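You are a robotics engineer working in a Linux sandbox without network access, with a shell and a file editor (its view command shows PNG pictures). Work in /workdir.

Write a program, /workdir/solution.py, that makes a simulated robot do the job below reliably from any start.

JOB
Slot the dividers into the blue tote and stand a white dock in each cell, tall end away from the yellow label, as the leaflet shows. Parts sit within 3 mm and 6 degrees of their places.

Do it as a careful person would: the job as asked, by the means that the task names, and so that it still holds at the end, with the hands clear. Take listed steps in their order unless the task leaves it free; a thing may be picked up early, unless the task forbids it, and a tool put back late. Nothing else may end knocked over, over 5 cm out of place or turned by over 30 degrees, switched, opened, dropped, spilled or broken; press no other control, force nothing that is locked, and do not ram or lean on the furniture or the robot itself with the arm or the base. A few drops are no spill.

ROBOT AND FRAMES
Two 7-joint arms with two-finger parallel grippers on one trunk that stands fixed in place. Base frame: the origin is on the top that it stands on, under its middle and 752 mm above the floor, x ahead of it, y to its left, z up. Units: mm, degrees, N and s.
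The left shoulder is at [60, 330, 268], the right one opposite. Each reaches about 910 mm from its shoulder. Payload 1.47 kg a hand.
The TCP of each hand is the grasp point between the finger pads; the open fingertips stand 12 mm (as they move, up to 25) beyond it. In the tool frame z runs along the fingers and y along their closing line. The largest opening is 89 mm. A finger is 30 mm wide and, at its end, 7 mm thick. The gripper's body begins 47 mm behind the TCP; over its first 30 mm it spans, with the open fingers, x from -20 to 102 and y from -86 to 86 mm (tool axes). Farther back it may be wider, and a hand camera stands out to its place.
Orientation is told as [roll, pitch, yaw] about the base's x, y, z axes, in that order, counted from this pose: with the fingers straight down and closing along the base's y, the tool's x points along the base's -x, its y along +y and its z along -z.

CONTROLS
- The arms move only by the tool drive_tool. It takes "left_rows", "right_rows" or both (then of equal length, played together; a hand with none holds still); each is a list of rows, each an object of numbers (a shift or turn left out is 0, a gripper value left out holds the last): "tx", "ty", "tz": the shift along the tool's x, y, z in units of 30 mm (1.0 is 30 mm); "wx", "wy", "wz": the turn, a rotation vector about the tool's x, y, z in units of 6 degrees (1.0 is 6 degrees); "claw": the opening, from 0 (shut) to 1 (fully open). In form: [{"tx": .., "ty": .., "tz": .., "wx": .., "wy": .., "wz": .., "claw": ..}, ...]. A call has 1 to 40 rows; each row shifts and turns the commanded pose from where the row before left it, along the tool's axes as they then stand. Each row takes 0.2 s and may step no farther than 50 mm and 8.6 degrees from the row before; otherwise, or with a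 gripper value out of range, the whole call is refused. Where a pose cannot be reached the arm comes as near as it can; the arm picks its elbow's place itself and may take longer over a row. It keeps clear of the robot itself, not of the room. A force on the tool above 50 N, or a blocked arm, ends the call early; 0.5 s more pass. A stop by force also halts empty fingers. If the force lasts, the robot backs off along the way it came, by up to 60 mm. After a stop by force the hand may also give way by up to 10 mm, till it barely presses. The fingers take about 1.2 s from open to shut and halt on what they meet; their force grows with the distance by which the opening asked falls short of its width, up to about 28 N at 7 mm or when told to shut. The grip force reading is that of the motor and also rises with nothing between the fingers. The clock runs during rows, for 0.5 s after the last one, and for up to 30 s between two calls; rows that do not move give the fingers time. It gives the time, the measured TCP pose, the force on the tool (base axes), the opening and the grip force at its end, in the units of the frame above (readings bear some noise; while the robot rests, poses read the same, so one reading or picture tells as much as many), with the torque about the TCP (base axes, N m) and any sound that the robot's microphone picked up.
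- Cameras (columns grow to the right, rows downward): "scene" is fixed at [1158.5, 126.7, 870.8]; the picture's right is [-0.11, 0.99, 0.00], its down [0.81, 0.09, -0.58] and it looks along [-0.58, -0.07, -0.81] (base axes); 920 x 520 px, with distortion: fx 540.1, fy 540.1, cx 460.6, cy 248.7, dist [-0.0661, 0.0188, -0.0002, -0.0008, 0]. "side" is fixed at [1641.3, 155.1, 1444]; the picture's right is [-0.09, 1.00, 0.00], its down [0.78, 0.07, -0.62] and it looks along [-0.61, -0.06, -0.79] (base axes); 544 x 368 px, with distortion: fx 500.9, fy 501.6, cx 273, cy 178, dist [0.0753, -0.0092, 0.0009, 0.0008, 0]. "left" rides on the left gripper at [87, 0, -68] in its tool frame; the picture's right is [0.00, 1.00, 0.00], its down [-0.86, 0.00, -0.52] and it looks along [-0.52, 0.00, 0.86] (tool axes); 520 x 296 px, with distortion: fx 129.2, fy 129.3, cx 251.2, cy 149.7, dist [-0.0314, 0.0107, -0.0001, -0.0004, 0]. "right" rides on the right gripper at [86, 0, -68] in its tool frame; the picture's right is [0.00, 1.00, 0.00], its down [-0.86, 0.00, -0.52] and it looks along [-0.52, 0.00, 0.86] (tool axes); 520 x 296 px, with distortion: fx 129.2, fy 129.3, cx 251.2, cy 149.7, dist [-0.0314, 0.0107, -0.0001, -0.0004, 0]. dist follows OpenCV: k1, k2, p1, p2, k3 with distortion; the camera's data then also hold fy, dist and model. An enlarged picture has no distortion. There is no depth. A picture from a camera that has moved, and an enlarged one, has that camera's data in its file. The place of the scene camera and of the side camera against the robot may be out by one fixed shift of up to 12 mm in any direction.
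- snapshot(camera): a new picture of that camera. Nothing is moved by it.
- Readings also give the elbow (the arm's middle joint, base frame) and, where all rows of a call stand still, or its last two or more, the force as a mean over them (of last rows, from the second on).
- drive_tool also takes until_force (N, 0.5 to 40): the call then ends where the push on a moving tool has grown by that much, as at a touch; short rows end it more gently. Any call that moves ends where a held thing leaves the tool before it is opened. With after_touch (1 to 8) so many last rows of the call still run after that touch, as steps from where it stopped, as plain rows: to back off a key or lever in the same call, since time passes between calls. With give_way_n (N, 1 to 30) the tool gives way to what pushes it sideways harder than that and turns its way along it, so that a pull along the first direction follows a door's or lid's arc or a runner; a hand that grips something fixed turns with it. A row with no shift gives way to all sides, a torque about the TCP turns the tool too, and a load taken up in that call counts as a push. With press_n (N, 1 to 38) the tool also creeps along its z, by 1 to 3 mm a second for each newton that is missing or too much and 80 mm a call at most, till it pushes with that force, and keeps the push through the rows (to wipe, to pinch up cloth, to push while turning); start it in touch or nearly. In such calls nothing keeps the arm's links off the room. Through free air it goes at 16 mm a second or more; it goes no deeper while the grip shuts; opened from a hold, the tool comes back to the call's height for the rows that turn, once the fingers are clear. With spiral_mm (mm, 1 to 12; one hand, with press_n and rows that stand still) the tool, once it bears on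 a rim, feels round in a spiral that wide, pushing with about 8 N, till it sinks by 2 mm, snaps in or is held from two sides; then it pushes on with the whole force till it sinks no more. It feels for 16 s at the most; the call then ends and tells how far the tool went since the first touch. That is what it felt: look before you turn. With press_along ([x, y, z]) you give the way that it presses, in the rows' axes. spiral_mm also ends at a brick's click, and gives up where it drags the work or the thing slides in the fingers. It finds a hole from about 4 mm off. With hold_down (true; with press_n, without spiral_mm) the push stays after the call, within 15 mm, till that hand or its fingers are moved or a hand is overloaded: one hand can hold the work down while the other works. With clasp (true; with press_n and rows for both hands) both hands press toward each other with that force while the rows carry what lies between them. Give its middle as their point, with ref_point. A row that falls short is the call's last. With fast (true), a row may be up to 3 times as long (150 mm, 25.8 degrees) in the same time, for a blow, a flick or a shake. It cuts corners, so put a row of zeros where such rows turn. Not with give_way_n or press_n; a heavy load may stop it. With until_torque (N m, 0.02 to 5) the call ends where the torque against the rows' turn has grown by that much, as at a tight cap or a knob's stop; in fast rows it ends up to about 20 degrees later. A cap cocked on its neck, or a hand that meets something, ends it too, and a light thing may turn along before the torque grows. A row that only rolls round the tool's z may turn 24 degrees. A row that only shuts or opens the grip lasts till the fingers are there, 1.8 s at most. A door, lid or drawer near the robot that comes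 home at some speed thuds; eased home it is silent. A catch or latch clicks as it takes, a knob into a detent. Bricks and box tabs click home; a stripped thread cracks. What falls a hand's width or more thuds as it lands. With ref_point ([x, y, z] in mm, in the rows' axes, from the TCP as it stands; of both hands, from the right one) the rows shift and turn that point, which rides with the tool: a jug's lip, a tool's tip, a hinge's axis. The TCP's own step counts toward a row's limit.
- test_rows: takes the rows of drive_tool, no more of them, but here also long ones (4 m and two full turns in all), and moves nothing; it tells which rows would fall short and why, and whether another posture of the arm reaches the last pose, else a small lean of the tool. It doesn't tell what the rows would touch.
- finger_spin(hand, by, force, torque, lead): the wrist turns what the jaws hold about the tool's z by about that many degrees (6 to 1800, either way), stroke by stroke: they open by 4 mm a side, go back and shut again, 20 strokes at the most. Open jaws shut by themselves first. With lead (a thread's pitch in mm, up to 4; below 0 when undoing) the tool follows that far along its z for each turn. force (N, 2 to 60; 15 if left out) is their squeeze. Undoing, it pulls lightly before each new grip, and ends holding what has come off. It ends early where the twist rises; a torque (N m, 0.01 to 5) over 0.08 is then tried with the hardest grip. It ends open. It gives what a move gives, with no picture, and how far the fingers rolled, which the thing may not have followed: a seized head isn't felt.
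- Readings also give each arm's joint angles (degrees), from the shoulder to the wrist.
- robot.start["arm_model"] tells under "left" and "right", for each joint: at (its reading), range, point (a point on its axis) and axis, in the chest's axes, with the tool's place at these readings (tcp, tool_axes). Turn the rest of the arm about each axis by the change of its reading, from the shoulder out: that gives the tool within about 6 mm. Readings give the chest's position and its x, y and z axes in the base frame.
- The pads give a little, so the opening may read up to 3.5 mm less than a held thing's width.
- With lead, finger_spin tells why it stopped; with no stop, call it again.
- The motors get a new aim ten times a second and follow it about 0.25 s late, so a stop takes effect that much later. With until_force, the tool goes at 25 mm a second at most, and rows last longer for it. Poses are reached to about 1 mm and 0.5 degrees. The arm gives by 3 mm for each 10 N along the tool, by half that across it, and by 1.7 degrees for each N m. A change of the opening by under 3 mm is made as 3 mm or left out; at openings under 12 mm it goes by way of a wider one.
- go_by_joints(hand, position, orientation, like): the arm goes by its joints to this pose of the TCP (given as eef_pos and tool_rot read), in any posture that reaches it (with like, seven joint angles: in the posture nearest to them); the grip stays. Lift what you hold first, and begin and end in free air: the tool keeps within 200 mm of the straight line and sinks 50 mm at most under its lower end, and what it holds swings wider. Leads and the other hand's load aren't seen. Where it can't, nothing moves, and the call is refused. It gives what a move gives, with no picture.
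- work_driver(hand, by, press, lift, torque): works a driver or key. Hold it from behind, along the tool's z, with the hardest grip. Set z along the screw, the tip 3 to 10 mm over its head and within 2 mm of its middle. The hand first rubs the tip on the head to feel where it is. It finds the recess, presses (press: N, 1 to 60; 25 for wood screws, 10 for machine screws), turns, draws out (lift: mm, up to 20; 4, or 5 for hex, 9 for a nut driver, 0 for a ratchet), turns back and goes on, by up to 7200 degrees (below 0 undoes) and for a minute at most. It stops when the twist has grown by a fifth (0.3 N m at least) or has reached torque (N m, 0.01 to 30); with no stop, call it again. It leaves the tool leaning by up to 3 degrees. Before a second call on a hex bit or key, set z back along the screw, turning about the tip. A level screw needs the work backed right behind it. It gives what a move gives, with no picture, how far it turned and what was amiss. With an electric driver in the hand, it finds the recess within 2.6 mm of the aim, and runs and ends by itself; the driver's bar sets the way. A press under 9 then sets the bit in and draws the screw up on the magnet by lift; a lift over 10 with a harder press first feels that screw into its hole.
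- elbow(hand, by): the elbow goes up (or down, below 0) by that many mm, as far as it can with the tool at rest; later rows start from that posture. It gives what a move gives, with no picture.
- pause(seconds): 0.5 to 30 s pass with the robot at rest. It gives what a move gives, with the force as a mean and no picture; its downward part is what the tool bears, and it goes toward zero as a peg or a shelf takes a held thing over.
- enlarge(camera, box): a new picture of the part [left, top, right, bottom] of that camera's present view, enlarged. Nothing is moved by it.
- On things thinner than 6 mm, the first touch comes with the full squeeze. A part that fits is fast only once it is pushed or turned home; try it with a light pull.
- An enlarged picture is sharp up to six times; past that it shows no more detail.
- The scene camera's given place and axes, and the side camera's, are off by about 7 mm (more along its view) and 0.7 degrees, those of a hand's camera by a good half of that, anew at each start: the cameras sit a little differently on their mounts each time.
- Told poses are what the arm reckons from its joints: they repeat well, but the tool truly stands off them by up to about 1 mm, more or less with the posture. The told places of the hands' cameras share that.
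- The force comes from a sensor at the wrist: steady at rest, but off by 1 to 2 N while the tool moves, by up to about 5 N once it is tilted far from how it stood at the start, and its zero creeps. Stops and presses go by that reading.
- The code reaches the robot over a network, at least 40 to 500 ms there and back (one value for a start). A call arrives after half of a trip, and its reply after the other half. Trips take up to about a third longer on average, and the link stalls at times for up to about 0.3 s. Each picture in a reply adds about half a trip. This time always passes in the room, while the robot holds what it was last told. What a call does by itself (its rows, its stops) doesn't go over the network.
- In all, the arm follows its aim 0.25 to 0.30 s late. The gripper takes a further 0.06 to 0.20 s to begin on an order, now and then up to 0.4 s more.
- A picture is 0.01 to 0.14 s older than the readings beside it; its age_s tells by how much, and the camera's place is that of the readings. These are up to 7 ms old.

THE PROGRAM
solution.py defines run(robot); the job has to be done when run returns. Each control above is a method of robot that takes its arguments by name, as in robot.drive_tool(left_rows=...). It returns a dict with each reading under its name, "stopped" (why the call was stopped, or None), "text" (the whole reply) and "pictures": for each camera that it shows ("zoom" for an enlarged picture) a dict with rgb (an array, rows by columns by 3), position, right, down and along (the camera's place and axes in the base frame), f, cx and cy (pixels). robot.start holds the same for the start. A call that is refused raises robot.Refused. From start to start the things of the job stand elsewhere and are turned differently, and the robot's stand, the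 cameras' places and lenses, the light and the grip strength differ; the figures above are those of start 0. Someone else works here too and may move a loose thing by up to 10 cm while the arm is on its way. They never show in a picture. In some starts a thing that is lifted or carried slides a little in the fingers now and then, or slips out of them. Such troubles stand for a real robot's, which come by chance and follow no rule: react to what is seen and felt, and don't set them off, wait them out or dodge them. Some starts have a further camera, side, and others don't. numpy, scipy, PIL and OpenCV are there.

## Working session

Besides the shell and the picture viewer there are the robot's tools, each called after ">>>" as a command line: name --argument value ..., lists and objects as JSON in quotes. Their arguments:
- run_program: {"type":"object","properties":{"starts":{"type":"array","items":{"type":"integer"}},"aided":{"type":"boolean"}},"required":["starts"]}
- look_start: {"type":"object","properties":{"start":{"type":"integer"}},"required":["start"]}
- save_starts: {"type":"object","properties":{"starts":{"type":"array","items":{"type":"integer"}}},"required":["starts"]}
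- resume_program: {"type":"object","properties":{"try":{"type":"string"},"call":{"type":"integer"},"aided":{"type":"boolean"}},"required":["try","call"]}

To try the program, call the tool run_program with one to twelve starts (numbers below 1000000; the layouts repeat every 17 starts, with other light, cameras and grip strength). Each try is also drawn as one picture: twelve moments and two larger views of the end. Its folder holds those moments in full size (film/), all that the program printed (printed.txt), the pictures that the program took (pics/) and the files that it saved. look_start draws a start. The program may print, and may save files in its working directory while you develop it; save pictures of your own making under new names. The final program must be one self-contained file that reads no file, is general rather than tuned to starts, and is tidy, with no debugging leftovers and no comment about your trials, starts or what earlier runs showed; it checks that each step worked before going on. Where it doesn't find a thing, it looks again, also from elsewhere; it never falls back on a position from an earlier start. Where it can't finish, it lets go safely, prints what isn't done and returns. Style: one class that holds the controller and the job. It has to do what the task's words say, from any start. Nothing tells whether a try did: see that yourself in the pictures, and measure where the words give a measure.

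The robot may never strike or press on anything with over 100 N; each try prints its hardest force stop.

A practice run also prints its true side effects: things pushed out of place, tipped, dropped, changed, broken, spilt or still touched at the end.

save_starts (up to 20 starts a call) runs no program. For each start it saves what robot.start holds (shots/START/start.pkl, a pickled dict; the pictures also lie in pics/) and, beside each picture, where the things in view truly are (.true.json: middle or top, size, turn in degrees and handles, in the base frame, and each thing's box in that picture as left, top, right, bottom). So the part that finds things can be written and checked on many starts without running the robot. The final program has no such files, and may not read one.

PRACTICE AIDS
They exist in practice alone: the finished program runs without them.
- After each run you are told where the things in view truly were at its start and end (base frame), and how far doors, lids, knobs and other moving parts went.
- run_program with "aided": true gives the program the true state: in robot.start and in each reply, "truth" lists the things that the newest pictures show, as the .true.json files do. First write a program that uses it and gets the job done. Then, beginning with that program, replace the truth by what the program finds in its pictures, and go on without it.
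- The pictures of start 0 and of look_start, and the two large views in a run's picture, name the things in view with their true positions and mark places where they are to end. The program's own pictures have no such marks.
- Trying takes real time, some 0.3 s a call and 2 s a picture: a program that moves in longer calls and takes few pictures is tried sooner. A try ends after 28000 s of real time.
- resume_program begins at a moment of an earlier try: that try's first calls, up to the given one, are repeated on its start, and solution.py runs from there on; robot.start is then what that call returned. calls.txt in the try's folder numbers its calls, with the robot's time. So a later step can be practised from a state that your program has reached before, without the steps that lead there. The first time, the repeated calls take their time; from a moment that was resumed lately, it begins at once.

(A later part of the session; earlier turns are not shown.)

View /workdir/v/a.png

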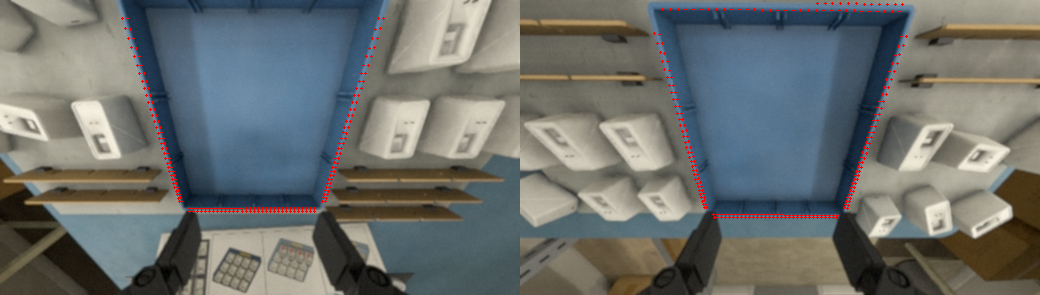

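```bash
cd /workdir && ls && wc -l src/*.py dev.py && cat src/a_geom.py src/b_vision.py
```

```text
base0.py
build.sh
cal0.py
cal3.npy
cal8.pkl
core.py
dev.py
dv.py
ed.py
kin0.py
layouts.pkl
lg.py
lib0.py
lm.py
m1.py
m2.py
m3.py
mont.py
pics
runs
shots
sim.py
simall.sh
solution.py
src
start0
t1.py
t10.py
t11.py
t2.py
t3.py
t4.py
t5.py
t6.py
t7.py
t8.py
t9.py
t9b.py
tt.py
v
vis0.py
x1.py
  197 src/a_geom.py
  191 src/b_vision.py
   88 src/c_arm.py
   54 src/d_grasps.py
  334 src/e_job.py
  328 src/f_job.py
   63 dev.py
 1255 total
"""Fills the blue tote with its dividers and docks, in the order of the leaflet.

Lengths are in mm and angles in degrees; a pose is a 4 x 4 matrix. The tote's frame has its origin on the
mat under the tote's middle, y pointing away from the yellow label and z up.
"""
from contextlib import suppress
from itertools import chain, combinations, groupby, product
from types import SimpleNamespace

import cv2
import numpy as np
from scipy.ndimage import gaussian_filter1d, map_coordinates
from scipy.spatial.distance import cdist
from scipy.spatial.transform import Rotation

X, Y, Z = np.eye(3)


# ---------------------------------------------------------------- poses

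def unit(vectors):
    return vectors / (np.linalg.norm(vectors, axis=-1, keepdims=True) + 1e-12)


def shift(offset):
    pose = np.eye(4)
    pose[:3, 3] = offset
    return pose


def turn(axis, degrees):
    pose = np.eye(4)
    pose[:3, :3] = cv2.Rodrigues(axis * np.radians(degrees))[0]
    return pose


def motion(steps):
    """The pose, or poses, for steps of [x, y, z, rotation vector]."""
    steps = np.asarray(steps, float)
    poses = np.tile(np.eye(4), steps.shape[:-1] + (1, 1))
    poses[..., :3, :3] = Rotation.from_rotvec(steps[..., 3:], degrees=True).as_matrix()
    poses[..., :3, 3] = steps[..., :3]
    return poses


def inverse(pose):
    return np.linalg.inv(pose)


def step_between(pose, other):
    """The step, in the axes of pose, that leads to other."""
    relative = inverse(pose) @ other
    return np.r_[relative[:3, 3], Rotation.from_matrix(relative[:3, :3]).as_rotvec(degrees=True)]


def apart(pose, other):
    """The distance and the angle between two poses."""
    step = step_between(pose, other)
    return np.linalg.norm(step[:3]), np.linalg.norm(step[3:])


def placed(poses, points):
    return points @ np.swapaxes(poses[..., :3, :3], -1, -2) + poses[..., None, :3, 3]


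def upward(direction):
    """The least turn that makes a direction point up."""
    axis = np.cross(direction, Z)
    return turn(unit(axis) if axis.any() else X, np.degrees(np.arccos(np.clip(direction[2], -1, 1))))


# ---------------------------------------------------------------- shapes

def box(x, y, z):
    return np.array(list(product(x, y, z)), float)


def face_planes(corners):
    """The planes [normal, offset] of a solid whose eight corners are ordered as box orders them."""
    planes = []
    for axis, side in product(range(3), range(2)):
        face = corners.reshape(2, 2, 2, 3).take(side, axis).reshape(4, 3)
        normal = unit(np.cross(face[3] - face[0], face[2] - face[1]))
        normal *= np.sign(normal @ (face.mean(0) - corners.mean(0)))
        planes.append(np.r_[normal, -normal @ face.mean(0)])
    return np.array(planes)


def edge(start, end, spacing, normal, outward, other_normal=0 * Z, other_outward=0 * Z):
    """Samples of an edge: point, direction and, for both its faces, the normal and the way off that face."""
    start, end = np.array(start, float), np.array(end, float)
    points = np.linspace(start, end, max(2, round(np.linalg.norm(end - start) / spacing) + 1))
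    return [[point, unit(end - start), normal, outward, other_normal, other_outward] for point in points]


def solid_edges(corners, spacing, trim):
    """Samples of the twelve edges of a solid, kept trim away from its rounded corners."""
    normals, samples = face_planes(corners)[:, :3], []
    for (first, second), i, j in product(combinations(range(3), 2), range(2), range(2)):
        start, end = corners.reshape(2, 2, 2, 3).take(j, second).take(i, first)
        inset = unit(end - start) * min(trim, 0.4 * np.linalg.norm(end - start))
        a, b = normals[2 * first + i], normals[2 * second + j]
        samples += edge(start + inset, end - inset, spacing, a, unit(b - a * (a @ b)), b, unit(a - b * (a @ b)))
    return samples


def shape(name, colour, corners, edges):
    return SimpleNamespace(name=name, colour=colour, corners=corners, planes=face_planes(corners),
                           edges=np.array(edges))


def dock_shape():
    """A tapered block about its middle, with a pocket in its sloping top at the tall end, +y."""
    corners = np.array([[side * x, y, z] for side in (-1, 1) for x, y, z in
                        ((22, -33, -23), (16, -28.3, 14.6), (22, 33, -23), (16, 30.2, 23))])
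    edges = [sample for sample in solid_edges(corners, 4, 5) if abs(sample[1][2]) < 0.5]
    for x, y, z in corners[1::2]:
        side, end = np.sign(x) * X, np.sign(y) * Y
        edges += edge(20.3 * side + 31.5 * end - 18 * Z, [x, y, z - 3] - side - end, 8,
                      side + 0.15 * Z, end, end + 0.1 * Z, side)
    edges += edge((-6.2, 6, 18.5), (-6.2, 20, 21), 2.5, Z, X) + edge((9.4, 6, 18.5), (9.4, 20, 21), 2.5, Z, -X)
    edges += edge((-3.5, 3, 18), (7, 3, 18), 2.5, Z, Y) + edge((-3.5, 23.2, 21.6), (7, 23.2, 21.6), 2.5, Z, -Y)
    return shape("dock", "white", corners, edges)


def divider_shape(name, length, notches, notch_side):
    """A strip about its middle, x along it and z toward the edge that ends on top."""
    corners = box((-length / 2, length / 2), (-1.2, 1.2), (-17, 17))
    edges = solid_edges(corners, 5, 3)
    for x, side, face in product(notches, (-1, 1), (-1, 1)):
        foot = (x + 1.8 * side) * X + 1.2 * face * Y
        edges += edge(foot + 2 * notch_side * Z, foot + 14 * notch_side * Z, 3, face * Y, -side * X)
    return shape(name, "tan", corners, edges)


def tote_shape():
    """The tote, known by the outer and the inner edge of its rim and by its foot."""
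    edges = []
    for out, along, half in ((X, Y, 105.1), (-X, Y, 105.1), (Y, X, 112.3), (-Y, X, 112.3)):
        outer, inner = half * out + RIM * Z, (half - 3.45) * out + (RIM - 1.2) * Z
        edges += edge(outer - 94 * along, outer + 94 * along, 6, Z, out)
        edges += edge(inner - 94 * along, inner + 94 * along, 6, -out - 0.15 * Z, -out - Z)
        edges += edge(half * out - 80 * along, half * out + 80 * along, 6, out - 0.15 * Z, out - Z)
    return shape("tote", "blue", box((-105.1, 105.1), (-112.3, 112.3), (0, RIM)), edges)


def station_shape():
    """The tote together with the outline of its mat, which is less blue than the table."""
    edges = np.array([sample for sample in solid_edges(MAT, 8, 10) if abs(sample[1][2]) < 0.5])
    edges[:, [3, 5]] *= -1
    return shape("station", "blue", MAT, np.vstack([TOTE.edges, edges]))


def leaflet_shape():
    """The leaning board about the middle of its foot."""
    corners = placed(LEAFLET_LEAN, box((-209, 209), (0, 3), (3.5, 306.5)))
    return shape("leaflet", "white", corners, solid_edges(corners, 12, 5))


def fingers_shape():
    """The wide open fingers in the tool's frame, by the edges that the hand's camera sees."""
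    edges = []
    for side in (-1, 1):
        edges += edge((-10, 44.45 * side, 11), (10, 44.45 * side, 11), 2, -side * Y, Z)
        edges += edge((-14.4, 44.45 * side, 5), (-14.4, 44.45 * side, -24), 2, -side * Y, -X)
        edges += edge((14, 47.5 * side, 12.1), (14, 50 * side, 12.1), 0.5, X, Z)
        edges += edge((15, 52.2 * side, 7), (15, 52.2 * side, -1), 1, X, side * Y)
    return shape("fingers", "black", box((-15, 15), (-52, 52), (-30, 12)), edges)


RIM, FLOOR, TABLE = 39.4, 4.0, -9.0
COLUMN, ROW = 51.4, 73.4
MAT = box((-359, 359), (-141.5, 157.2), (TABLE, 0))
LEAFLET_LEAN = turn(X, -29.7)
DOCK, TOTE, LEAFLET, FINGERS = dock_shape(), tote_shape(), leaflet_shape(), fingers_shape()
STATION = station_shape()
LONG = divider_shape("long divider", 216.6, (-ROW / 2, ROW / 2), 1)
CROSS = divider_shape("cross divider", 202.0, (-COLUMN, 0, COLUMN), -1)
LEAFLET_STAND = box((-150, 150), (90, 200), (0, 150))
SHELF = box((-2000, -585), (-2000, -285), (-800, 2000))
LEVELS = [box((-2000, 2000), (-2000, 2000), (-60, TABLE)), MAT, box((-105, 105), (-112, 112), (TABLE, FLOOR))]
GROUND = LEVELS + [box((x + end - 9, x + end + 9), (y - 7, y + 7), (0, 11)) for end in (-78, 78)
                   for x, y in ((-240, 64), (-240, 102), (-240, 140), (240, 64), (240, 102))]
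GROUND += [box((101.6 * side, 105.1 * side), (-112.3, 112.3), (0, RIM)) for side in (-1, 1)]
GROUND += [box((-105.1, 105.1), (108.9 * side, 112.3 * side), (0, RIM)) for side in (-1, 1)]
PLACES = [(LONG, shift([column * COLUMN, 0, FLOOR + 17]) @ turn(Z, 90)) for column in (1, 0, -1)]
PLACES += [(CROSS, shift([0, row * ROW, FLOOR + 17])) for row in (0.5, -0.5)]
PLACES += [(DOCK, shift([column * COLUMN, row * ROW, FLOOR + 23.5]))
           for row, column in product((1, 0, -1), (-1.5, -0.5, 0.5, 1.5))]


def clearances(balls, solids):
    """The gap between each ball [x, y, z, radius] and each solid, given by its six planes."""
    heights = np.einsum("bi,spi->bsp", balls[:, :3], solids[..., :3]) + solids[..., 3]
    return np.linalg.norm(np.maximum(heights, 0), axis=2) + np.minimum(heights.max(2), 0) - balls[:, 3:]


# ---------------------------------------------------------------- pictures

def make_view(picture, camera, mount, balls):
    """A picture with its lens, its told and its corrected pose, and the robot's balls at that moment."""
    told = shift(picture["position"])
    told[:3, :3] = Rotation.from_matrix(np.c_[picture["right"], picture["down"], picture["along"]]).as_matrix()
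    return SimpleNamespace(
        camera=camera, rgb=np.asarray(picture["rgb"], np.float32), told=told, pose=told @ motion(mount),
        focal=np.array([picture["f"], picture.get("fy", picture["f"])]), dist=picture.get("dist"),
        centre=np.array([picture["cx"], picture["cy"]]) - 0.5, balls=balls, cache={})


def project(view, points):
    local = (points - view.pose[:3, 3]) @ view.pose[:3, :3]
    flat = np.clip(local[..., :2] / np.maximum(local[..., 2:], 1e-3), -5, 5)
    if view.dist is not None:
        k1, k2, p1, p2, k3 = view.dist
        square = (flat ** 2).sum(-1, keepdims=True)
        gain = 1 + square * (k1 + square * (k2 + square * k3)) + 2 * (flat @ [p2, p1])[..., None]
        flat = flat * gain + square * [p2, p1]
    return flat * view.focal + view.centre


def sample(image, pixels):
    """The image's values at an array of pixels with two leading axes; zero outside it."""
    return cv2.remap(image, pixels.astype(np.float32), None, cv2.INTER_LINEAR)


def channel(view, colour):
    """An image in which things of that colour are bright."""
    if colour not in view.cache:
        red, green, blue = np.moveaxis(view.rgb, 2, 0)
        view.cache[colour] = {
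            "white": lambda: view.rgb.mean(2) - 0.6 * np.abs(cv2.GaussianBlur(red - blue, (0, 0), 0.7)),
            "blue": lambda: blue - red,
            "tan": lambda: 1.5 * np.maximum(red - blue, -10),
            "yellow": lambda: 200 * (green - blue - 2 * np.abs(red - green)) / (green + blue + 20),
            "black": lambda: -blue}[colour]()
    return view.cache[colour]


def falls(image, blur):
    """For each pixel the way in which the image falls; its length nears 1 on a clear edge."""
    smooth = cv2.GaussianBlur(image, (0, 0), blur)
    slope = -np.dstack(np.gradient(smooth)[::-1]) * np.hypot(blur, 1)
    return slope / (np.linalg.norm(slope, axis=2, keepdims=True) + 4)


def in_sight(view, points, solids):
    """Which points lie in the picture, with neither the robot nor one of the solids in front of them."""
    eye, pixels = view.pose[:3, 3], project(view, points)
    seen = ((pixels > 3) & (pixels < np.array(view.rgb.shape[1::-1]) - 4)).all(1)
    depths, rays = np.linalg.norm(points - eye, axis=1), unit(points - eye)
    balls = view.balls[np.linalg.norm(view.balls[:, :3] - eye, axis=1) > view.balls[:, 3] + 12]
    along = rays @ (balls[:, :3] - eye).T
    across = ((balls[:, :3] - eye) ** 2).sum(1) - along ** 2
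    seen &= ~((across < balls[:, 3] ** 2) & (along > 0) & (along < depths[:, None])).any(1)
    if len(solids):
        rates = np.einsum("ri,spi->rsp", rays, solids[..., :3]) + 1e-9
        crossings = -(solids[..., :3] @ eye + solids[..., 3]) / rates
        enter, leave = np.where(rates < 0, crossings, 0).max(2), np.where(rates > 0, crossings, 1e9).min(2)
        seen &= ~((enter < leave) & (enter < depths[:, None] - 4)).any(1)
    return seen


def facing(kind, pose, eye):
    """The edge samples that show from the eye: points, directions and the ways toward their darker side."""
    points, tangents, normal, outward, other_normal, other_outward = np.moveaxis(kind.edges, 1, 0)
    to_eye = (eye - pose[:3, 3]) @ pose[:3, :3] - points
    first, second = (normal * to_eye).sum(1) > 0, (other_normal * to_eye).sum(1) > 0
    lighter = (normal - other_normal) @ pose[2, :3]
    outward = np.where((first & (~second | (lighter > 0)))[:, None], outward, other_outward)
    shown = (first ^ second) | (first & second & (np.abs(lighter) > 0.5) & (kind.colour == "white"))
    return np.array([points, points + tangents, points + outward])[:, shown]


def crossing(pixels, ahead, beyond):
    """Unit steps across the edges that run from pixels to ahead, toward beyond."""
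    across = unit(ahead - pixels) @ [[0, 1], [-1, 0]]
    return across * np.sign(((beyond - pixels) * across).sum(1))[:, None]


def outline(kind, pose, view, solids):
    """The shape's edge samples that are in sight, with the ways in which the picture falls across them."""
    samples = facing(kind, pose, view.pose[:3, 3])
    samples = samples[:, in_sight(view, placed(pose, samples[0]), solids)]
    pixels = project(view, placed(pose, samples))
    scale = view.focal[0] / np.linalg.norm(pose[:3, 3] - view.pose[:3, 3])
    return SimpleNamespace(view=view, points=samples[0], pixels=pixels[0], across=crossing(*pixels), scale=scale)


def outlines(kind, pose, views, solids):
    return [line for line in (outline(kind, pose, view, solids) for view in views) if len(line.points) > 3]


def agreement(kind, poses, lines, blur):
    """How well the outlines lie on edges of the pictures (up to 1) for each pose, at a blur in mm."""
    total, count = np.zeros(len(poses)), 10
    for line in lines:
        key = kind.colour, 2 ** int(np.clip(np.round(np.log2(blur * line.scale)), 0, 3))
        if key not in line.view.cache:
            line.view.cache[key] = falls(channel(line.view, kind.colour), key[1]).astype(np.float32)
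        found = sample(line.view.cache[key], project(line.view, placed(poses, line.points)))
        total += np.einsum("pei,ei->p", found, line.across)
        count += len(line.points)
    return total / count


def score(kind, pose, views, solids):
    return agreement(kind, pose[None], outlines(kind, pose, views, solids), 0.7)[0]


def search(kind, pose, spread, views, solids, rounds=7, count=250):
    """Narrows a cloud of poses, spread so widely in the shape's own axes, down on the pictures' edges."""
    random = np.random.default_rng(0)
    mean, scatter = np.zeros(6), np.diag(np.square(spread) + 1e-6)
    for index in range(rounds):
        if index % 2 == 0:
            lines = outlines(kind, pose @ motion(mean), views, solids)
        steps = np.vstack([mean, random.multivariate_normal(mean, scatter, count)])
        blur = max(0.7, 0.5 * np.median(spread[:3]) * 0.65 ** index)
        best = steps[np.argsort(-agreement(kind, pose @ motion(steps), lines, blur))[:count // 16]]
        mean, scatter = best[:count // 40].mean(0), 0.8 * np.cov(best.T) + 0.15 * scatter
    return pose @ motion(mean)


def edge_pixels(kind, line, reach):
    """The outline's samples that have a clear edge within reach pixels, moved on to that edge."""
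    offsets = np.arange(-reach - 2, reach + 2.1, 0.25)
    sideways = np.arange(-2, 3)[:, None] * (line.across @ [[0, 1], [-1, 0]])[:, None, None]
    grid = line.pixels[:, None, None] + offsets[:, None, None] * line.across[:, None, None] + sideways
    profiles = map_coordinates(channel(line.view, kind.colour), [grid[..., 1], grid[..., 0]], order=1, mode="nearest")
    slopes = -4 * gaussian_filter1d(profiles.mean(2), 2.5, axis=1, order=1)
    peaks = slopes[:, 8:-8].argmax(1) + 8
    before, top, after = (slopes[np.arange(len(peaks)), peaks + k] for k in (-1, 0, 1))
    clear = (top > 2.5) & (top > before) & (top > after)
    moves = offsets[peaks] + 0.125 * (before - after) / np.minimum(before - 2 * top + after, -1e-9)
    return SimpleNamespace(view=line.view, points=line.points[clear], across=line.across[clear], scale=line.scale,
                           pixels=(line.pixels + moves[:, None] * line.across)[clear])


def misses(line, poses):
    """How far each sample is off its edge for each pose, in units of the edge's uncertainty."""
    gaps = project(line.view, placed(poses, line.points)) - line.pixels
    return (gaps * line.across).sum(-1) / max(1.0, 0.6 * line.scale)


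def polish(kind, pose, spread, views, solids, prior=None):
    """Fits a pose that is nearly right to the edges; it is held to prior within spread."""
    prior = pose if prior is None else prior
    step, stiffness = step_between(prior, pose), np.maximum(spread, 0.01) ** -2.0
    for reach in (2.0, 1.0):
        lines = [edge_pixels(kind, line, max(1.5, reach * line.scale))
                 for line in outlines(kind, prior @ motion(step), views, solids)]
        for _ in range(4 if lines else 0):
            poses = prior @ motion(step + 0.01 * np.eye(7, 6, -1))
            errors = np.hstack([misses(line, poses) for line in lines])
            rates = (errors[1:] - errors[0]) / 0.01
            weighted = 0.2 * rates / (1 + errors[0] ** 2)
            step -= np.linalg.solve(weighted @ rates.T + np.diag(stiffness), weighted @ errors[0] + stiffness * step)
    return prior @ motion(step)


def match(kind, poses, view, half_size, count):
    """Slides poses that share one place over the table in one view, and gives those that fit best."""
    pitch, eye, middle = 2.0, view.pose[:3, 3], poses[0][:2, 3]
    band = 8 * eye[2] / half_size
    heights = placed(poses, kind.corners)[..., 2]
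    level = max(heights.max() - band / 2, heights.mean())
    xs, ys = (np.arange(-half_size, half_size, pitch) + centre for centre in middle)
    grid = np.dstack([*np.meshgrid(xs, ys), np.full((len(ys), len(xs)), level)])
    blur = max(0.3, 0.7 * view.focal[0] / np.linalg.norm(poses[0][:3, 3] - eye))
    flat = sample(cv2.GaussianBlur(channel(view, kind.colour), (0, 0), blur), project(view, grid))
    slopes = cv2.split(falls(flat, 1.0).astype(np.float32))
    best, best_index = np.zeros(flat.shape, np.float32), np.zeros(flat.shape, int)
    for index, pose in enumerate(poses):
        samples = placed(pose, facing(kind, pose, eye))
        rays = samples[:, np.abs(samples[0, :, 2] - level) < band] - eye
        cells = (eye[:2] + rays[..., :2] * (level - eye[2]) / rays[..., 2:] - middle) / pitch
        radius = int(np.abs(cells).max(initial=0)) + 1
        kernel = np.zeros((2 * radius + 1, 2 * radius + 1, 2), np.float32)
        columns, rows = np.round(cells[0].T).astype(int) + radius
        np.add.at(kernel, (rows, columns), crossing(*cells) / (len(rows) + 10))
        fit = sum(cv2.filter2D(slope, -1, part) for slope, part in zip(slopes, cv2.split(kernel)))
        best_index[fit > best] = index
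        best = np.maximum(best, fit)
    peaks = np.argwhere((best == cv2.dilate(best, np.ones((11, 11)))) & (best > 0.2))
    peaks = sorted(map(tuple, peaks), key=lambda peak: -best[peak])[:count]
    return [shift([xs[j] - middle[0], ys[i] - middle[1], 0]) @ poses[best_index[i, j]] for i, j in peaks]
```

```bash
cd /workdir && cat src/c_arm.py src/d_grasps.py
```

```text
# ---------------------------------------------------------------- the arms

FINGERS_DOWN = np.diag([-1.0, 1.0, -1.0, 1.0])
WIDEST = 88.9
SHOULDER_HOUSING = np.vstack([box((-40, 40), (55, 100), (-20, 35)), box((-40, 40), (-25, 15, 55, 100), (80, 120))])


def arm_model(start, hand):
    model, chest = start["arm_model"][hand], np.array(start["chest position"])
    tool = shift(chest + model["tcp"])
    tool[:3, :3] = Rotation.from_matrix(np.transpose(model["tool_axes"])).as_matrix()
    return SimpleNamespace(at=np.array(model["at"]), limits=np.array(model["range"]), points=chest + model["point"],
                           axes=unit(np.array(model["axis"])), tool=tool, sign=1 if hand == "right" else -1)


def skeleton(arm, joints):
    """The tool's pose, and a point on each joint's axis with that axis."""
    moves = [np.eye(4)]
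    for point, axis, angle in zip(arm.points, arm.axes, joints - arm.at):
        swing = turn(axis, angle)
        swing[:3, 3] = point - swing[:3, :3] @ point
        moves.append(moves[-1] @ swing)
    moves = np.array(moves[1:])
    return (moves[-1] @ arm.tool, np.einsum("jab,jb->ja", moves[:, :3, :3], arm.points) + moves[:, :3, 3],
            np.einsum("jab,jb->ja", moves[:, :3, :3], arm.axes))


def solve(arm, pose, joints, free=np.ones(7)):
    """The joint angles that reach a pose with the least motion of the free joints, or None."""
    for _ in range(40):
        tool, points, axes = skeleton(arm, joints)
        error = np.r_[(pose[:3, 3] - tool[:3, 3]) / 300, cv2.Rodrigues(pose[:3, :3] @ tool[:3, :3].T)[0].ravel()]
        if error @ error < 1e-7:
            inside = (joints > arm.limits[:, 0] + 2) & (joints < arm.limits[:, 1] - 2)
            return joints if inside.all() else None
        rates = np.vstack([np.cross(axes, tool[:3, 3] - points).T / 300, axes.T]) * free
        change = rates.T @ np.linalg.solve(rates @ rates.T + 1e-4 * np.eye(6), error)
        joints = joints + np.degrees(change) * min(1, 0.3 / np.abs(change).max())
    return None


def posture(arm, pose, swivel=0):
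    """Joint angles for a pose with the elbow up and the upper arm rolled by swivel, or None."""
    reach = pose[:3, 3] - 247 * pose[:3, 2] - arm.points[0]
    bearing = np.degrees(np.arctan2(reach[1], reach[0]))
    roll = np.degrees(np.arctan2(reach @ pose[:3, 1], reach @ pose[:3, 0]))
    guess = np.array([arm.sign * (bearing - swivel / 2), 20, arm.sign * swivel, 100, 0, 60, -arm.sign * roll])
    return solve(arm, pose, guess, np.array([1, 1, 0, 1, 1, 1, 1]))


def fingertip(opening):
    """How far the fingertips stand beyond the TCP."""
    return np.sqrt(55 ** 2 - (opening / 2 - 9) ** 2) - 30


def beads(start, end, radius, count):
    return np.c_[np.linspace(start, end, count), np.full(count, radius)]


def hand_balls(opening):
    """The gripper and its camera as balls [x, y, z, radius] in the tool's frame."""
    pad, tip = opening / 2, fingertip(opening)
    half = np.vstack([
        beads((-12, pad + 3.5, tip - 3), (12, pad + 3.5, tip - 3), 3.5, 5),
        beads((-12, pad + 3.5, tip - 10), (12, pad + 3.5, tip - 10), 3.5, 5),
        beads((-9, pad + 7, tip - 20), (9, pad + 7, tip - 20), 7, 3),
        beads((-9, pad + 8, tip - 32), (9, pad + 8, tip - 32), 8, 3),
        beads((0, pad + 15, tip - 48), (0, pad + 26, tip - 62), 15, 2),
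        beads((0, pad + 26, tip - 62), (0, 35, -90), 16, 3),
        beads((87, 14, -80), (50, 14, -100), 22, 2)])
    return np.vstack([half, half * [1, -1, 1, 1], beads((0, 0, -100), (0, 0, -245), 50, 4), [[-35, 0, -95, 32]]])


def moved_balls(pose, balls):
    return np.c_[placed(pose, balls[:, :3]), balls[:, 3]]


def arm_balls(arm, joints, tool_balls):
    """The upper arm, and the rest of the arm with what is given in the tool's frame, as two sets of balls."""
    tool, (shoulder, _, upper, elbow, wrist, _, _), axes = skeleton(arm, joints)
    _, inward, along, elbow_in, forearm, wrist_in, _ = arm.sign * axes
    housing = shoulder + SHOULDER_HOUSING @ [np.cross(inward, along), inward, along]
    return (np.vstack([np.c_[housing, np.full(len(housing), 33)], beads(shoulder + 150 * along, upper - 20 * along, 52, 5)]),
            np.vstack([beads(elbow, elbow - 75 * elbow_in, 60, 3), beads(wrist - 300 * forearm, wrist, 55, 8),
                       beads(wrist - 90 * forearm - 45 * wrist_in, wrist - 55 * wrist_in, 50, 3),
                       moved_balls(tool, tool_balls)]))


# ---------------------------------------------------------------- grasps

def grasp(cost, tips, along, closing, width, spare, draw=0):
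    """A way to hold a thing, in its frame: where the fingertips are, how they point and how they close.

    The jaws come down on it opened by spare more than its width, and draw back by draw as they shut.
    """
    tool = shift(tips - fingertip(width) * along)
    tool[:3, :3] = np.c_[np.cross(closing, along), closing, along]
    return SimpleNamespace(cost=cost, start=tool @ shift(draw * Z), held=tool, width=width, opening=width + spare,
                           draw=draw)


def seating_grasps(kind, pose):
    """The grasps with which a thing can be put into its place, leaving room for the fingers there."""
    grasps = []
    if kind is DOCK:
        for side, lean, spare in product((1, -1), (0, 15, -15, 30, -30), (24, 12)):
            tips = 7 * Y + (10 + 12 * abs(np.sin(np.radians(lean)))) * Z
            grasps.append(grasp(abs(lean) / 4 - spare / 12, tips, -turn(X, lean)[:3, 2], side * X, 35, spare))
        return grasps
    offsets = (12, 62, -62) if kind is LONG else (COLUMN / 2, -COLUMN / 2, 1.5 * COLUMN, -1.5 * COLUMN)
    slope = np.degrees(np.arctan2(pose[2, 2], abs(pose[2, 1])))
    for side, (rank, offset) in product((1, -1), enumerate(offsets)):
        grasps += [grasp(10 * rank - spare / 10, Z - side * offset * X, -Z, side * Y, 2.4, spare) for spare in (20, 12)]
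        if -15 < slope < 40:
            scoop = grasp(10 * rank + 20, Z - side * offset * X, -Z, side * Y, 2.4, 60 - 0.9 * slope, 9)
            raised = turn(X, np.sign(pose[2, 1]) * (slope - 45))
            scoop.start = shift(-17 * Z) @ raised @ shift(17 * Z) @ scoop.start
            grasps.append(scoop)
    return grasps


def leaflet_grasps():
    """The grasps on the leaflet's top edge."""
    _, back, up = LEAFLET_LEAN[:3, :3].T
    return [grasp(abs(offset) / 10, offset * X + 283 * up + 1.5 * back, -up, side * back, 3, 50)
            for offset, side in product((0, 50, -50, 100, -100), (1, -1))]


def moving_grasps(kind, pose):
    """Further grasps, which serve only to bring a thing to where it can be taken properly."""
    if kind is not DOCK:
        return [grasp(abs(offset) / 15 - depth / 2 - spare / 8, offset * X + depth * face * Y, face * Y, side * Z, 34, spare)
                for face, side, offset, depth, spare in
                product((1, -1), (1, -1), (0, 25, -25, 50, -50, 75, -75), (9, 5, 1.2), (16, 7))]
    grasps = []
    for (closing, width), side, lean, depth in product(((X, 37), (Y, 61)), (1, -1), range(0, 360, 15), (4, -6, -12)):
        along = -turn(closing, lean)[:3, 2]
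        cost = 12 * (1 + along @ pose[2, :3]) - depth / 2 + width / 12
        grasps.append(grasp(cost, 4 * pose[2, :3] + depth * along, along, side * closing, width, 26))
    return grasps
```

```bash
cd /workdir && cat src/e_job.py
```

```text
# ---------------------------------------------------------------- the controller and the job

HANDS = ("left", "right")
HOVER, DOCK_RELEASE, AMPLE_ROOM, MARGIN, SEEN = 68, 4, 8, 14, 0.35
NO_SOLIDS, NO_BALLS = np.zeros((0, 6, 4)), np.zeros((0, 4))


def lowest(kind, pose):
    return placed(pose, kind.corners)[:, 2].min()


def solid(kind, pose):
    return kind.planes @ inverse(pose)


def twins(kind, pose):
    """The poses in which a thing looks just as it does in this one."""
    return [pose] if kind is DOCK else [pose, pose @ turn(Z, 180)]


def lookalikes(kind, pose):
    """The poses that are easily taken for this one."""
    return [pose, pose @ turn(Z if kind is DOCK else X, 180)]


def attitudes(kind, fallen):
    """The ways in which a part may stand on the mat or, if it has fallen, lie about."""
    if not fallen:
        yaws = range(0, 360, 6) if kind is DOCK else range(0, 180, 2)
        return np.array([shift(-lowest(kind, np.eye(4)) * Z) @ turn(Z, yaw) for yaw in yaws])
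    if kind is DOCK:
        turns = Rotation.random(2500, random_state=0).as_rotvec(degrees=True)
        return shift(40 * Z) @ motion(np.c_[0 * turns, turns])
    return np.array([shift(25 * Z) @ turn(Z, yaw) @ turn(X, roll) for yaw in range(0, 180, 2) for roll in range(0, 180, 20)])


def corner_gap(kind, pose, other):
    return np.linalg.norm(placed(pose, kind.corners) - placed(other, kind.corners), axis=1).max()


def settled(kind, pose):
    """A pose in the tote's frame, laid flat if it is about so on one level; or else None."""
    plane = kind.planes[np.argmin(kind.planes[:, :3] @ pose[2, :3])]
    flat = upward(-pose[:3, :3] @ plane[:3]) @ pose
    flat[:3, 3] = pose[:3, 3]
    feet = placed(flat, 0.9 * kind.corners[np.abs(kind.corners @ plane[:3] + plane[3]) < 1])[:, :2]
    levels = {max(top[-1, 2] for top in LEVELS if (top[0, :2] < foot).all() and (foot < top[-1, :2]).all())
              for foot in feet}
    flat[2, 3] = max(levels) - plane[3]
    return flat if len(levels) == 1 and corner_gap(kind, flat, pose) < 6 else None


def level_spread(pose, reach, angle):
    """The spread, in a thing's own axes, of its shifts and turns on a level."""
    up = np.abs(pose[2, :3])
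    return np.r_[0.1 + reach * (1 - up), 0.05 + angle * up ** 2]


def fills(thing, place):
    return thing.kind is place.kind and any(np.less(apart(pose, place.pose), (2.8, 4.5)).all()
                                            for pose in twins(thing.kind, thing.pose))


def release_opening(width):
    return max(width + 7, 14)


def slide_spread(grip):
    """How far a held thing may be off: little along the jaws' closing line, and more where it can slide."""
    closing = np.abs(grip[:3, 1])
    return np.r_[3 - 2 * closing, 0.7 + 1.8 * closing]


class TotePacker:
    """Sees, plans and moves. A step that fails raises RuntimeError, and the job goes on from a fresh look."""

    def __init__(self, robot):
        self.robot = robot
        self.readings = dict(robot.start)
        self.arms = {hand: arm_model(robot.start, hand) for hand in HANDS}
        self.mounts = {camera: np.zeros(6) for camera in robot.start["pictures"]}
        self.lenses = {camera: make_view(picture, camera, np.zeros(6), NO_BALLS)
                       for camera, picture in robot.start["pictures"].items()}
        self.on_tool = {hand: inverse(self.tool(hand)) @ self.lenses[hand].told for hand in HANDS}
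        self.fixed_cameras = [camera for camera in self.lenses if camera not in HANDS]
        self.trunk = np.vstack([beads(0 * Z, 900 * Z, 45, 19)] +
                               [beads(arm.points[0] - 260 * Z, arm.points[0], 58, 7)
                                for arm in self.arms.values()])
        self.calibrations, self.rests = dict.fromkeys(HANDS, 0.0), {}
        self.tote, self.leaflet, self.leaflet_home, self.ground = None, None, None, NO_SOLIDS
        self.places, self.things, self.free_spots, self.failed_grips = [], [], [], []
        self.load = None

    # -------- readings and plain moves

    def call(self, control, **arguments):
        reply = getattr(self.robot, control)(**arguments)
        self.readings.update(reply)
        return reply

    def tool(self, hand):
        pose = shift(self.readings[hand + "_eef_pos"])
        pose[:3, :3] = Rotation.from_euler("xyz", self.readings[hand + "_tool_rot"], degrees=True).as_matrix()
        return pose @ FINGERS_DOWN

    def joints(self, hand):
        return np.array(self.readings[hand + "_joint angles"])

    def opening(self, hand):
        return float(np.clip(self.readings[hand + "_opening"], 0, WIDEST))

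    def set_jaws(self, hand, opening):
        self.call("drive_tool", **{hand + "_rows": [{"claw": min(float(opening) / WIDEST, 1.0)}, {}]})

    def glide(self, hand, goal, pace=5, force=15, opening=None):
        """Moves the tool in a straight line, by pace mm a row, and tells whether it met less than that force."""
        step = step_between(self.tool(hand), goal)
        count = int(min(39, max(np.linalg.norm(step[:3]) / pace, np.linalg.norm(step[3:]) / 6))) + 1
        rows = []
        for index in range(count):
            way = step[:3] @ motion(step * index / count)[:3, :3]
            rows.append(dict(zip(("tx", "ty", "tz", "wx", "wy", "wz"), (np.r_[way / 30, step[3:] / 6] / count).tolist())))
            if opening is not None:
                rows[-1]["claw"] = float(np.interp(index + 1, (0, count), (self.opening(hand), opening)) / WIDEST)
        return not self.call("drive_tool", until_force=force, **{hand + "_rows": rows})["stopped"]

    # -------- keeping clear

    def solids(self, *without):
        """All that stands on the table, but for the leaflet and the things named."""
        things = [thing for thing in self.things if not any(thing is other for other in without)]
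        return np.vstack([self.ground] + [solid(thing.kind, thing.pose)[None] for thing in things])

    def body(self, postures):
        """The trunk, and the arms in the postures given for their hands, as balls."""
        arms = (arm_balls(self.arms[hand], joints, hand_balls(self.opening(hand))) for hand, joints in postures.items())
        return np.vstack([self.trunk, *chain(*arms)])

    def furniture(self):
        return np.array([solid(LEAFLET, self.leaflet), face_planes(placed(self.leaflet, LEAFLET_STAND)),
                         face_planes(placed(self.tote, SHELF))])

    def room(self, hand, postures, tool_balls, solids, margin=6):
        """The least clearance over some postures; beyond margin, that from furniture and robot counts a third."""
        other, furniture, least = HANDS[hand == "left"], self.furniture(), AMPLE_ROOM
        rest = self.body({other: self.rests[other]})
        for joints in postures:
            upper, lower = arm_balls(self.arms[hand], joints, tool_balls)
            wide = min((cdist(lower[:, :3], rest[:, :3]) - lower[:, 3:] - rest[:, 3]).min(),
                       clearances(np.vstack([upper, lower]), furniture).min())
            least = min(least, (wide - margin) / 3, clearances(lower, solids).min(initial=least) + 2, joints[1] + 55)
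        return least

    def can_glide(self, hand, goal):
        joints = solve(self.arms[hand], goal, self.joints(hand))
        return joints is not None and self.room(hand, [joints], hand_balls(self.opening(hand)), NO_SOLIDS) > -1

    def route(self, hand, goal):
        """Postures that lead to the goal, drawn up toward the rest posture as far as the way needs it."""
        start, balls, solids = self.joints(hand), hand_balls(self.opening(hand)), self.solids()
        if self.load:
            thing = self.load.thing
            outer = np.c_[thing.kind.edges[::3, 0], np.zeros(len(thing.kind.edges[::3]))]
            balls, solids = np.vstack([balls, moved_balls(inverse(self.load.grip), outer)]), self.solids(thing)
        at_ends, best = self.room(hand, [start, goal], balls, solids), None
        for shares in sorted(product((0, 0.08, 0.2, 0.5, 1), repeat=2), key=sum):
            stops = [start]
            for end, share in zip((start, goal, goal), shares + (0,)):
                stop = end + share * (self.rests[hand] - end) * [0, 1, 1, 1, 1, 1, 0]
                count = int(np.ceil(np.abs((stop - stops[-1]) * [1, 1, 1, 1, 1, 1, 0.3]).max() / 60))
                stops += list(np.linspace(stops[-1], stop, count + 1)[1:])
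            room = self.room(hand, chain(*(np.linspace(a, b, 16) for a, b in zip(stops, stops[1:]))), balls, solids)
            if best is None or room > best.room + 0.3:
                best = SimpleNamespace(room=room, stops=stops[1:])
            if best.room > at_ends - 0.7:
                break
        if best.room < min(at_ends - 0.7, -1):
            raise RuntimeError(f"the {hand} arm has no free way")
        return best.stops

    def travel(self, hand, goal):
        """Takes an arm through free air to a posture."""
        for joints in self.route(hand, goal):
            pose = skeleton(self.arms[hand], joints)[0]
            angles = Rotation.from_matrix((pose @ FINGERS_DOWN)[:3, :3]).as_euler("xyz", degrees=True)
            try:
                self.call("go_by_joints", hand=hand, position=pose[:3, 3].tolist(), orientation=angles.tolist(),
                          like=joints.tolist())
            except self.robot.Refused:
                self.glide(hand, pose)
            self.check_load()
            if max(apart(self.tool(hand), pose)) > 6:
                raise RuntimeError(f"the {hand} arm fell short of its goal")

    def park(self, hand):
        if np.abs(self.joints(hand) - self.rests[hand]).max() > 15:
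            self.travel(hand, self.rests[hand])

    def reach(self, hand, goal):
        """Takes an arm to a posture, once the other one is out of its way."""
        self.park(HANDS[hand == "left"])
        self.travel(hand, goal)

    # -------- seeing

    def view(self, camera, points=None):
        """A new picture; given points, it is enlarged as far as it still shows them."""
        if points is None:
            picture = self.call("snapshot", camera=camera)["pictures"][camera]
        else:
            lens = self.lenses[camera]
            told = self.tool(camera) @ self.on_tool[camera] if camera in HANDS else lens.told
            lens.pose = told @ motion(self.mounts[camera])
            size = np.array(lens.rgb.shape[1::-1])
            pixels = np.clip(project(lens, points), 0, size)
            half = size / 2 * np.clip(((np.ptp(pixels, axis=0) + 24) / size).max(), 1 / 6, 0.9)
            middle = np.clip((pixels.min(0) + pixels.max(0)) / 2, half, size - half)
            part = np.r_[middle - half, middle + half].astype(int).tolist()
            picture = self.call("enlarge", camera=camera, box=part)["pictures"]["zoom"]
        return make_view(picture, camera, self.mounts[camera], self.body({hand: self.joints(hand) for hand in HANDS}))

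    def anchor(self, view, kind, pose, spread, guess=None):
        """Corrects a view's pose by a shape whose pose is known, and tells how plainly it shows that shape."""
        solids = self.solids()
        found = search(kind, pose if guess is None else guess, np.minimum(1.5 * np.array(spread), 4), [view], solids)
        found = polish(kind, found, spread, [view], solids, pose)
        plainness = score(kind, found, [view], solids)
        if plainness > SEEN:
            view.pose = pose @ inverse(found) @ view.pose
        return plainness

    def calibrate_hand(self, hand):
        """Finds from the open fingers how the hand's camera sits on its mount, unless that is well known."""
        if self.calibrations[hand] < 0.72:
            view = self.view(hand, placed(self.tool(hand), FINGERS.corners))
            plainness = self.anchor(view, FINGERS, self.tool(hand), [3, 3, 3, 0.25, 0.25, 0.25])
            if plainness > self.calibrations[hand]:
                self.calibrations[hand], self.mounts[hand] = plainness, step_between(view.told, view.pose)

    def calibrate_fixed(self, camera):
        """Finds from the tote and its mat how a fixed camera stands."""
        view = self.view(camera, placed(self.tote, MAT))
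        for guess in match(TOTE, self.tote[None], view, 200, 1):
            self.anchor(view, STATION, self.tote, [14, 14, 14, 0.5, 0.5, 0.5], guess)
        self.mounts[camera] = step_between(view.told, view.pose)

    def go_look(self, point, distance, heading):
        """Brings a hand's camera over a point, looking about that way, and gives that hand."""
        ways = sorted((3 * abs(lean) + abs(yaw) + back + np.linalg.norm(self.arms[hand].points[0] - point) / 2,
                       hand, lean, yaw, back) for hand, lean, yaw, back in
                      product(HANDS, (0, 20, -20, 40, -40), range(-180, 180, 30), (0, 80)))
        best = None
        for cost, hand, lean, yaw, back in ways:
            if best and best.cost < cost:
                break
            aim = shift(point) @ turn(Z, heading + yaw) @ turn(Y, lean) @ FINGERS_DOWN
            joints = posture(self.arms[hand], aim @ shift([-40, 0, -distance - back]))
            room = 0 if joints is None else self.room(hand, [joints], hand_balls(WIDEST), self.solids(), MARGIN)
            cost += 3 * (AMPLE_ROOM - room) ** 2
            if room > 0 and (best is None or cost < best.cost):
                best = SimpleNamespace(cost=cost, hand=hand, joints=joints)
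        if best is None:
            raise RuntimeError("no camera can be brought to where it is needed")
        self.reach(best.hand, best.joints)
        self.set_jaws(best.hand, WIDEST)
        self.calibrate_hand(best.hand)
        return best.hand

    def heading(self):
        return np.degrees(np.arctan2(self.tote[1, 0], self.tote[0, 0]))

    def find_tote(self, view):
        """Looks for the tote and its label in a wide view, and tells whether they show."""
        turns = np.array([shift(500 * X) @ turn(Z, yaw) for yaw in range(0, 180, 3)])
        labels = np.vstack([box(range(-30, 31, 5), [-113], range(10, 31, 5)),
                            box(range(-30, 31, 5), range(-140, -119, 5), [0])])
        for pose in match(TOTE, turns, view, 600, 2):
            pose = search(TOTE, pose, [3, 3, 3, 0, 0, 1.5], [view], NO_SOLIDS)
            sides = np.array([pose @ turn(Z, yaw) for yaw in range(0, 360, 90)])
            yellow = np.sort(sample(channel(view, "yellow"), project(view, placed(sides, labels))))[:, -20:].mean(1)
            if yellow.max() > 20:
                self.tote = sides[yellow.argmax()]
                return True
        return False

    def measure_tote(self):
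        """Measures the tote with a hand's camera from two opposite sides, so that the camera's errors cancel."""
        views = [self.view(self.go_look(self.tote[:3, 3], 140, self.heading() + heading),
                           placed(self.tote, 1.25 * TOTE.corners)) for heading in (90, -90)]
        guesses = [guess for rise in (-15, 0, 15)
                   for guess in match(TOTE, (shift(rise * Z) @ self.tote)[None], views[0], 170, 1)]
        poses = [search(TOTE, guess, [4, 4, 6, 0, 0, 1.5], views, NO_SOLIDS) for guess in guesses + [self.tote]]
        pose = max(poses, key=lambda pose: score(TOTE, pose, views, NO_SOLIDS))
        self.tote = polish(TOTE, pose, [3, 3, 3, 0, 0, 1], views, NO_SOLIDS)
        if score(TOTE, self.tote, views, NO_SOLIDS) < SEEN:
            raise RuntimeError("the tote does not show from close by")

    def find_leaflet(self, views):
        """Finds the board behind the tote in the first view, and measures it in all of them."""
        steps = motion([[x, y, 0, 0, 0, yaw] for x, y, yaw in product(range(-30, 30, 6), range(-40, 41, 5), range(-12, 13))])
        poses = []
        for x in range(-240, 241, 60):
            middle = self.tote @ shift([x, 205, TABLE])
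            fits = agreement(LEAFLET, middle @ steps, outlines(LEAFLET, middle, views[:1], NO_SOLIDS), 3)
            poses.append(search(LEAFLET, middle @ steps[fits.argmax()], [3, 3, 2, 0.3, 0.3, 0.7], views[:1], NO_SOLIDS))
        pose = max(poses, key=lambda pose: score(LEAFLET, pose, views[:1], NO_SOLIDS))
        if score(LEAFLET, pose, views[:1], NO_SOLIDS) < SEEN:
            raise RuntimeError("the leaflet was not found")
        pose = self.tote @ motion(step_between(self.tote, pose) * [1, 1, 0, 0, 0, 1]) @ shift(TABLE * Z)
        pose = search(LEAFLET, pose, [3, 3, 0, 0, 0, 0.7], views, NO_SOLIDS)
        self.leaflet = polish(LEAFLET, pose, [3, 3, 0, 0, 0, 1], views, NO_SOLIDS)

    def find_workplace(self):
        """Finds the tote and the leaflet, clears the view and calibrates the cameras."""
        for hand in HANDS:
            self.glide(hand, shift(max(0, 340 - self.tool(hand)[2, 3]) * Z) @ self.tool(hand))
        view = next(filter(self.find_tote, map(self.view, self.fixed_cameras + list(HANDS))), None)
        if view is None:
            raise RuntimeError("the tote was not found")
        self.find_leaflet([view])
        for hand, arm in self.arms.items():
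            x, y, _ = self.tote[:3, 3] - arm.points[0]
            toward = shift(arm.points[0]) @ turn(Z, np.degrees(np.arctan2(y, x)))
            self.rests[hand] = posture(arm, toward @ shift([230, 0, 250]) @ turn(Z, 90 * arm.sign) @ FINGERS_DOWN)
        self.measure_tote()
        for hand in HANDS:
            self.park(hand)
            self.calibrate_hand(hand)
        for camera in self.fixed_cameras:
            self.calibrate_fixed(camera)
        self.find_leaflet([self.view(camera) for camera in self.lenses])
        self.leaflet_home = self.leaflet
        self.ground = np.array([face_planes(corners) for corners in GROUND]) @ inverse(self.tote)
        self.places = [SimpleNamespace(kind=kind, pose=self.tote @ pose) for kind, pose in PLACES]
```

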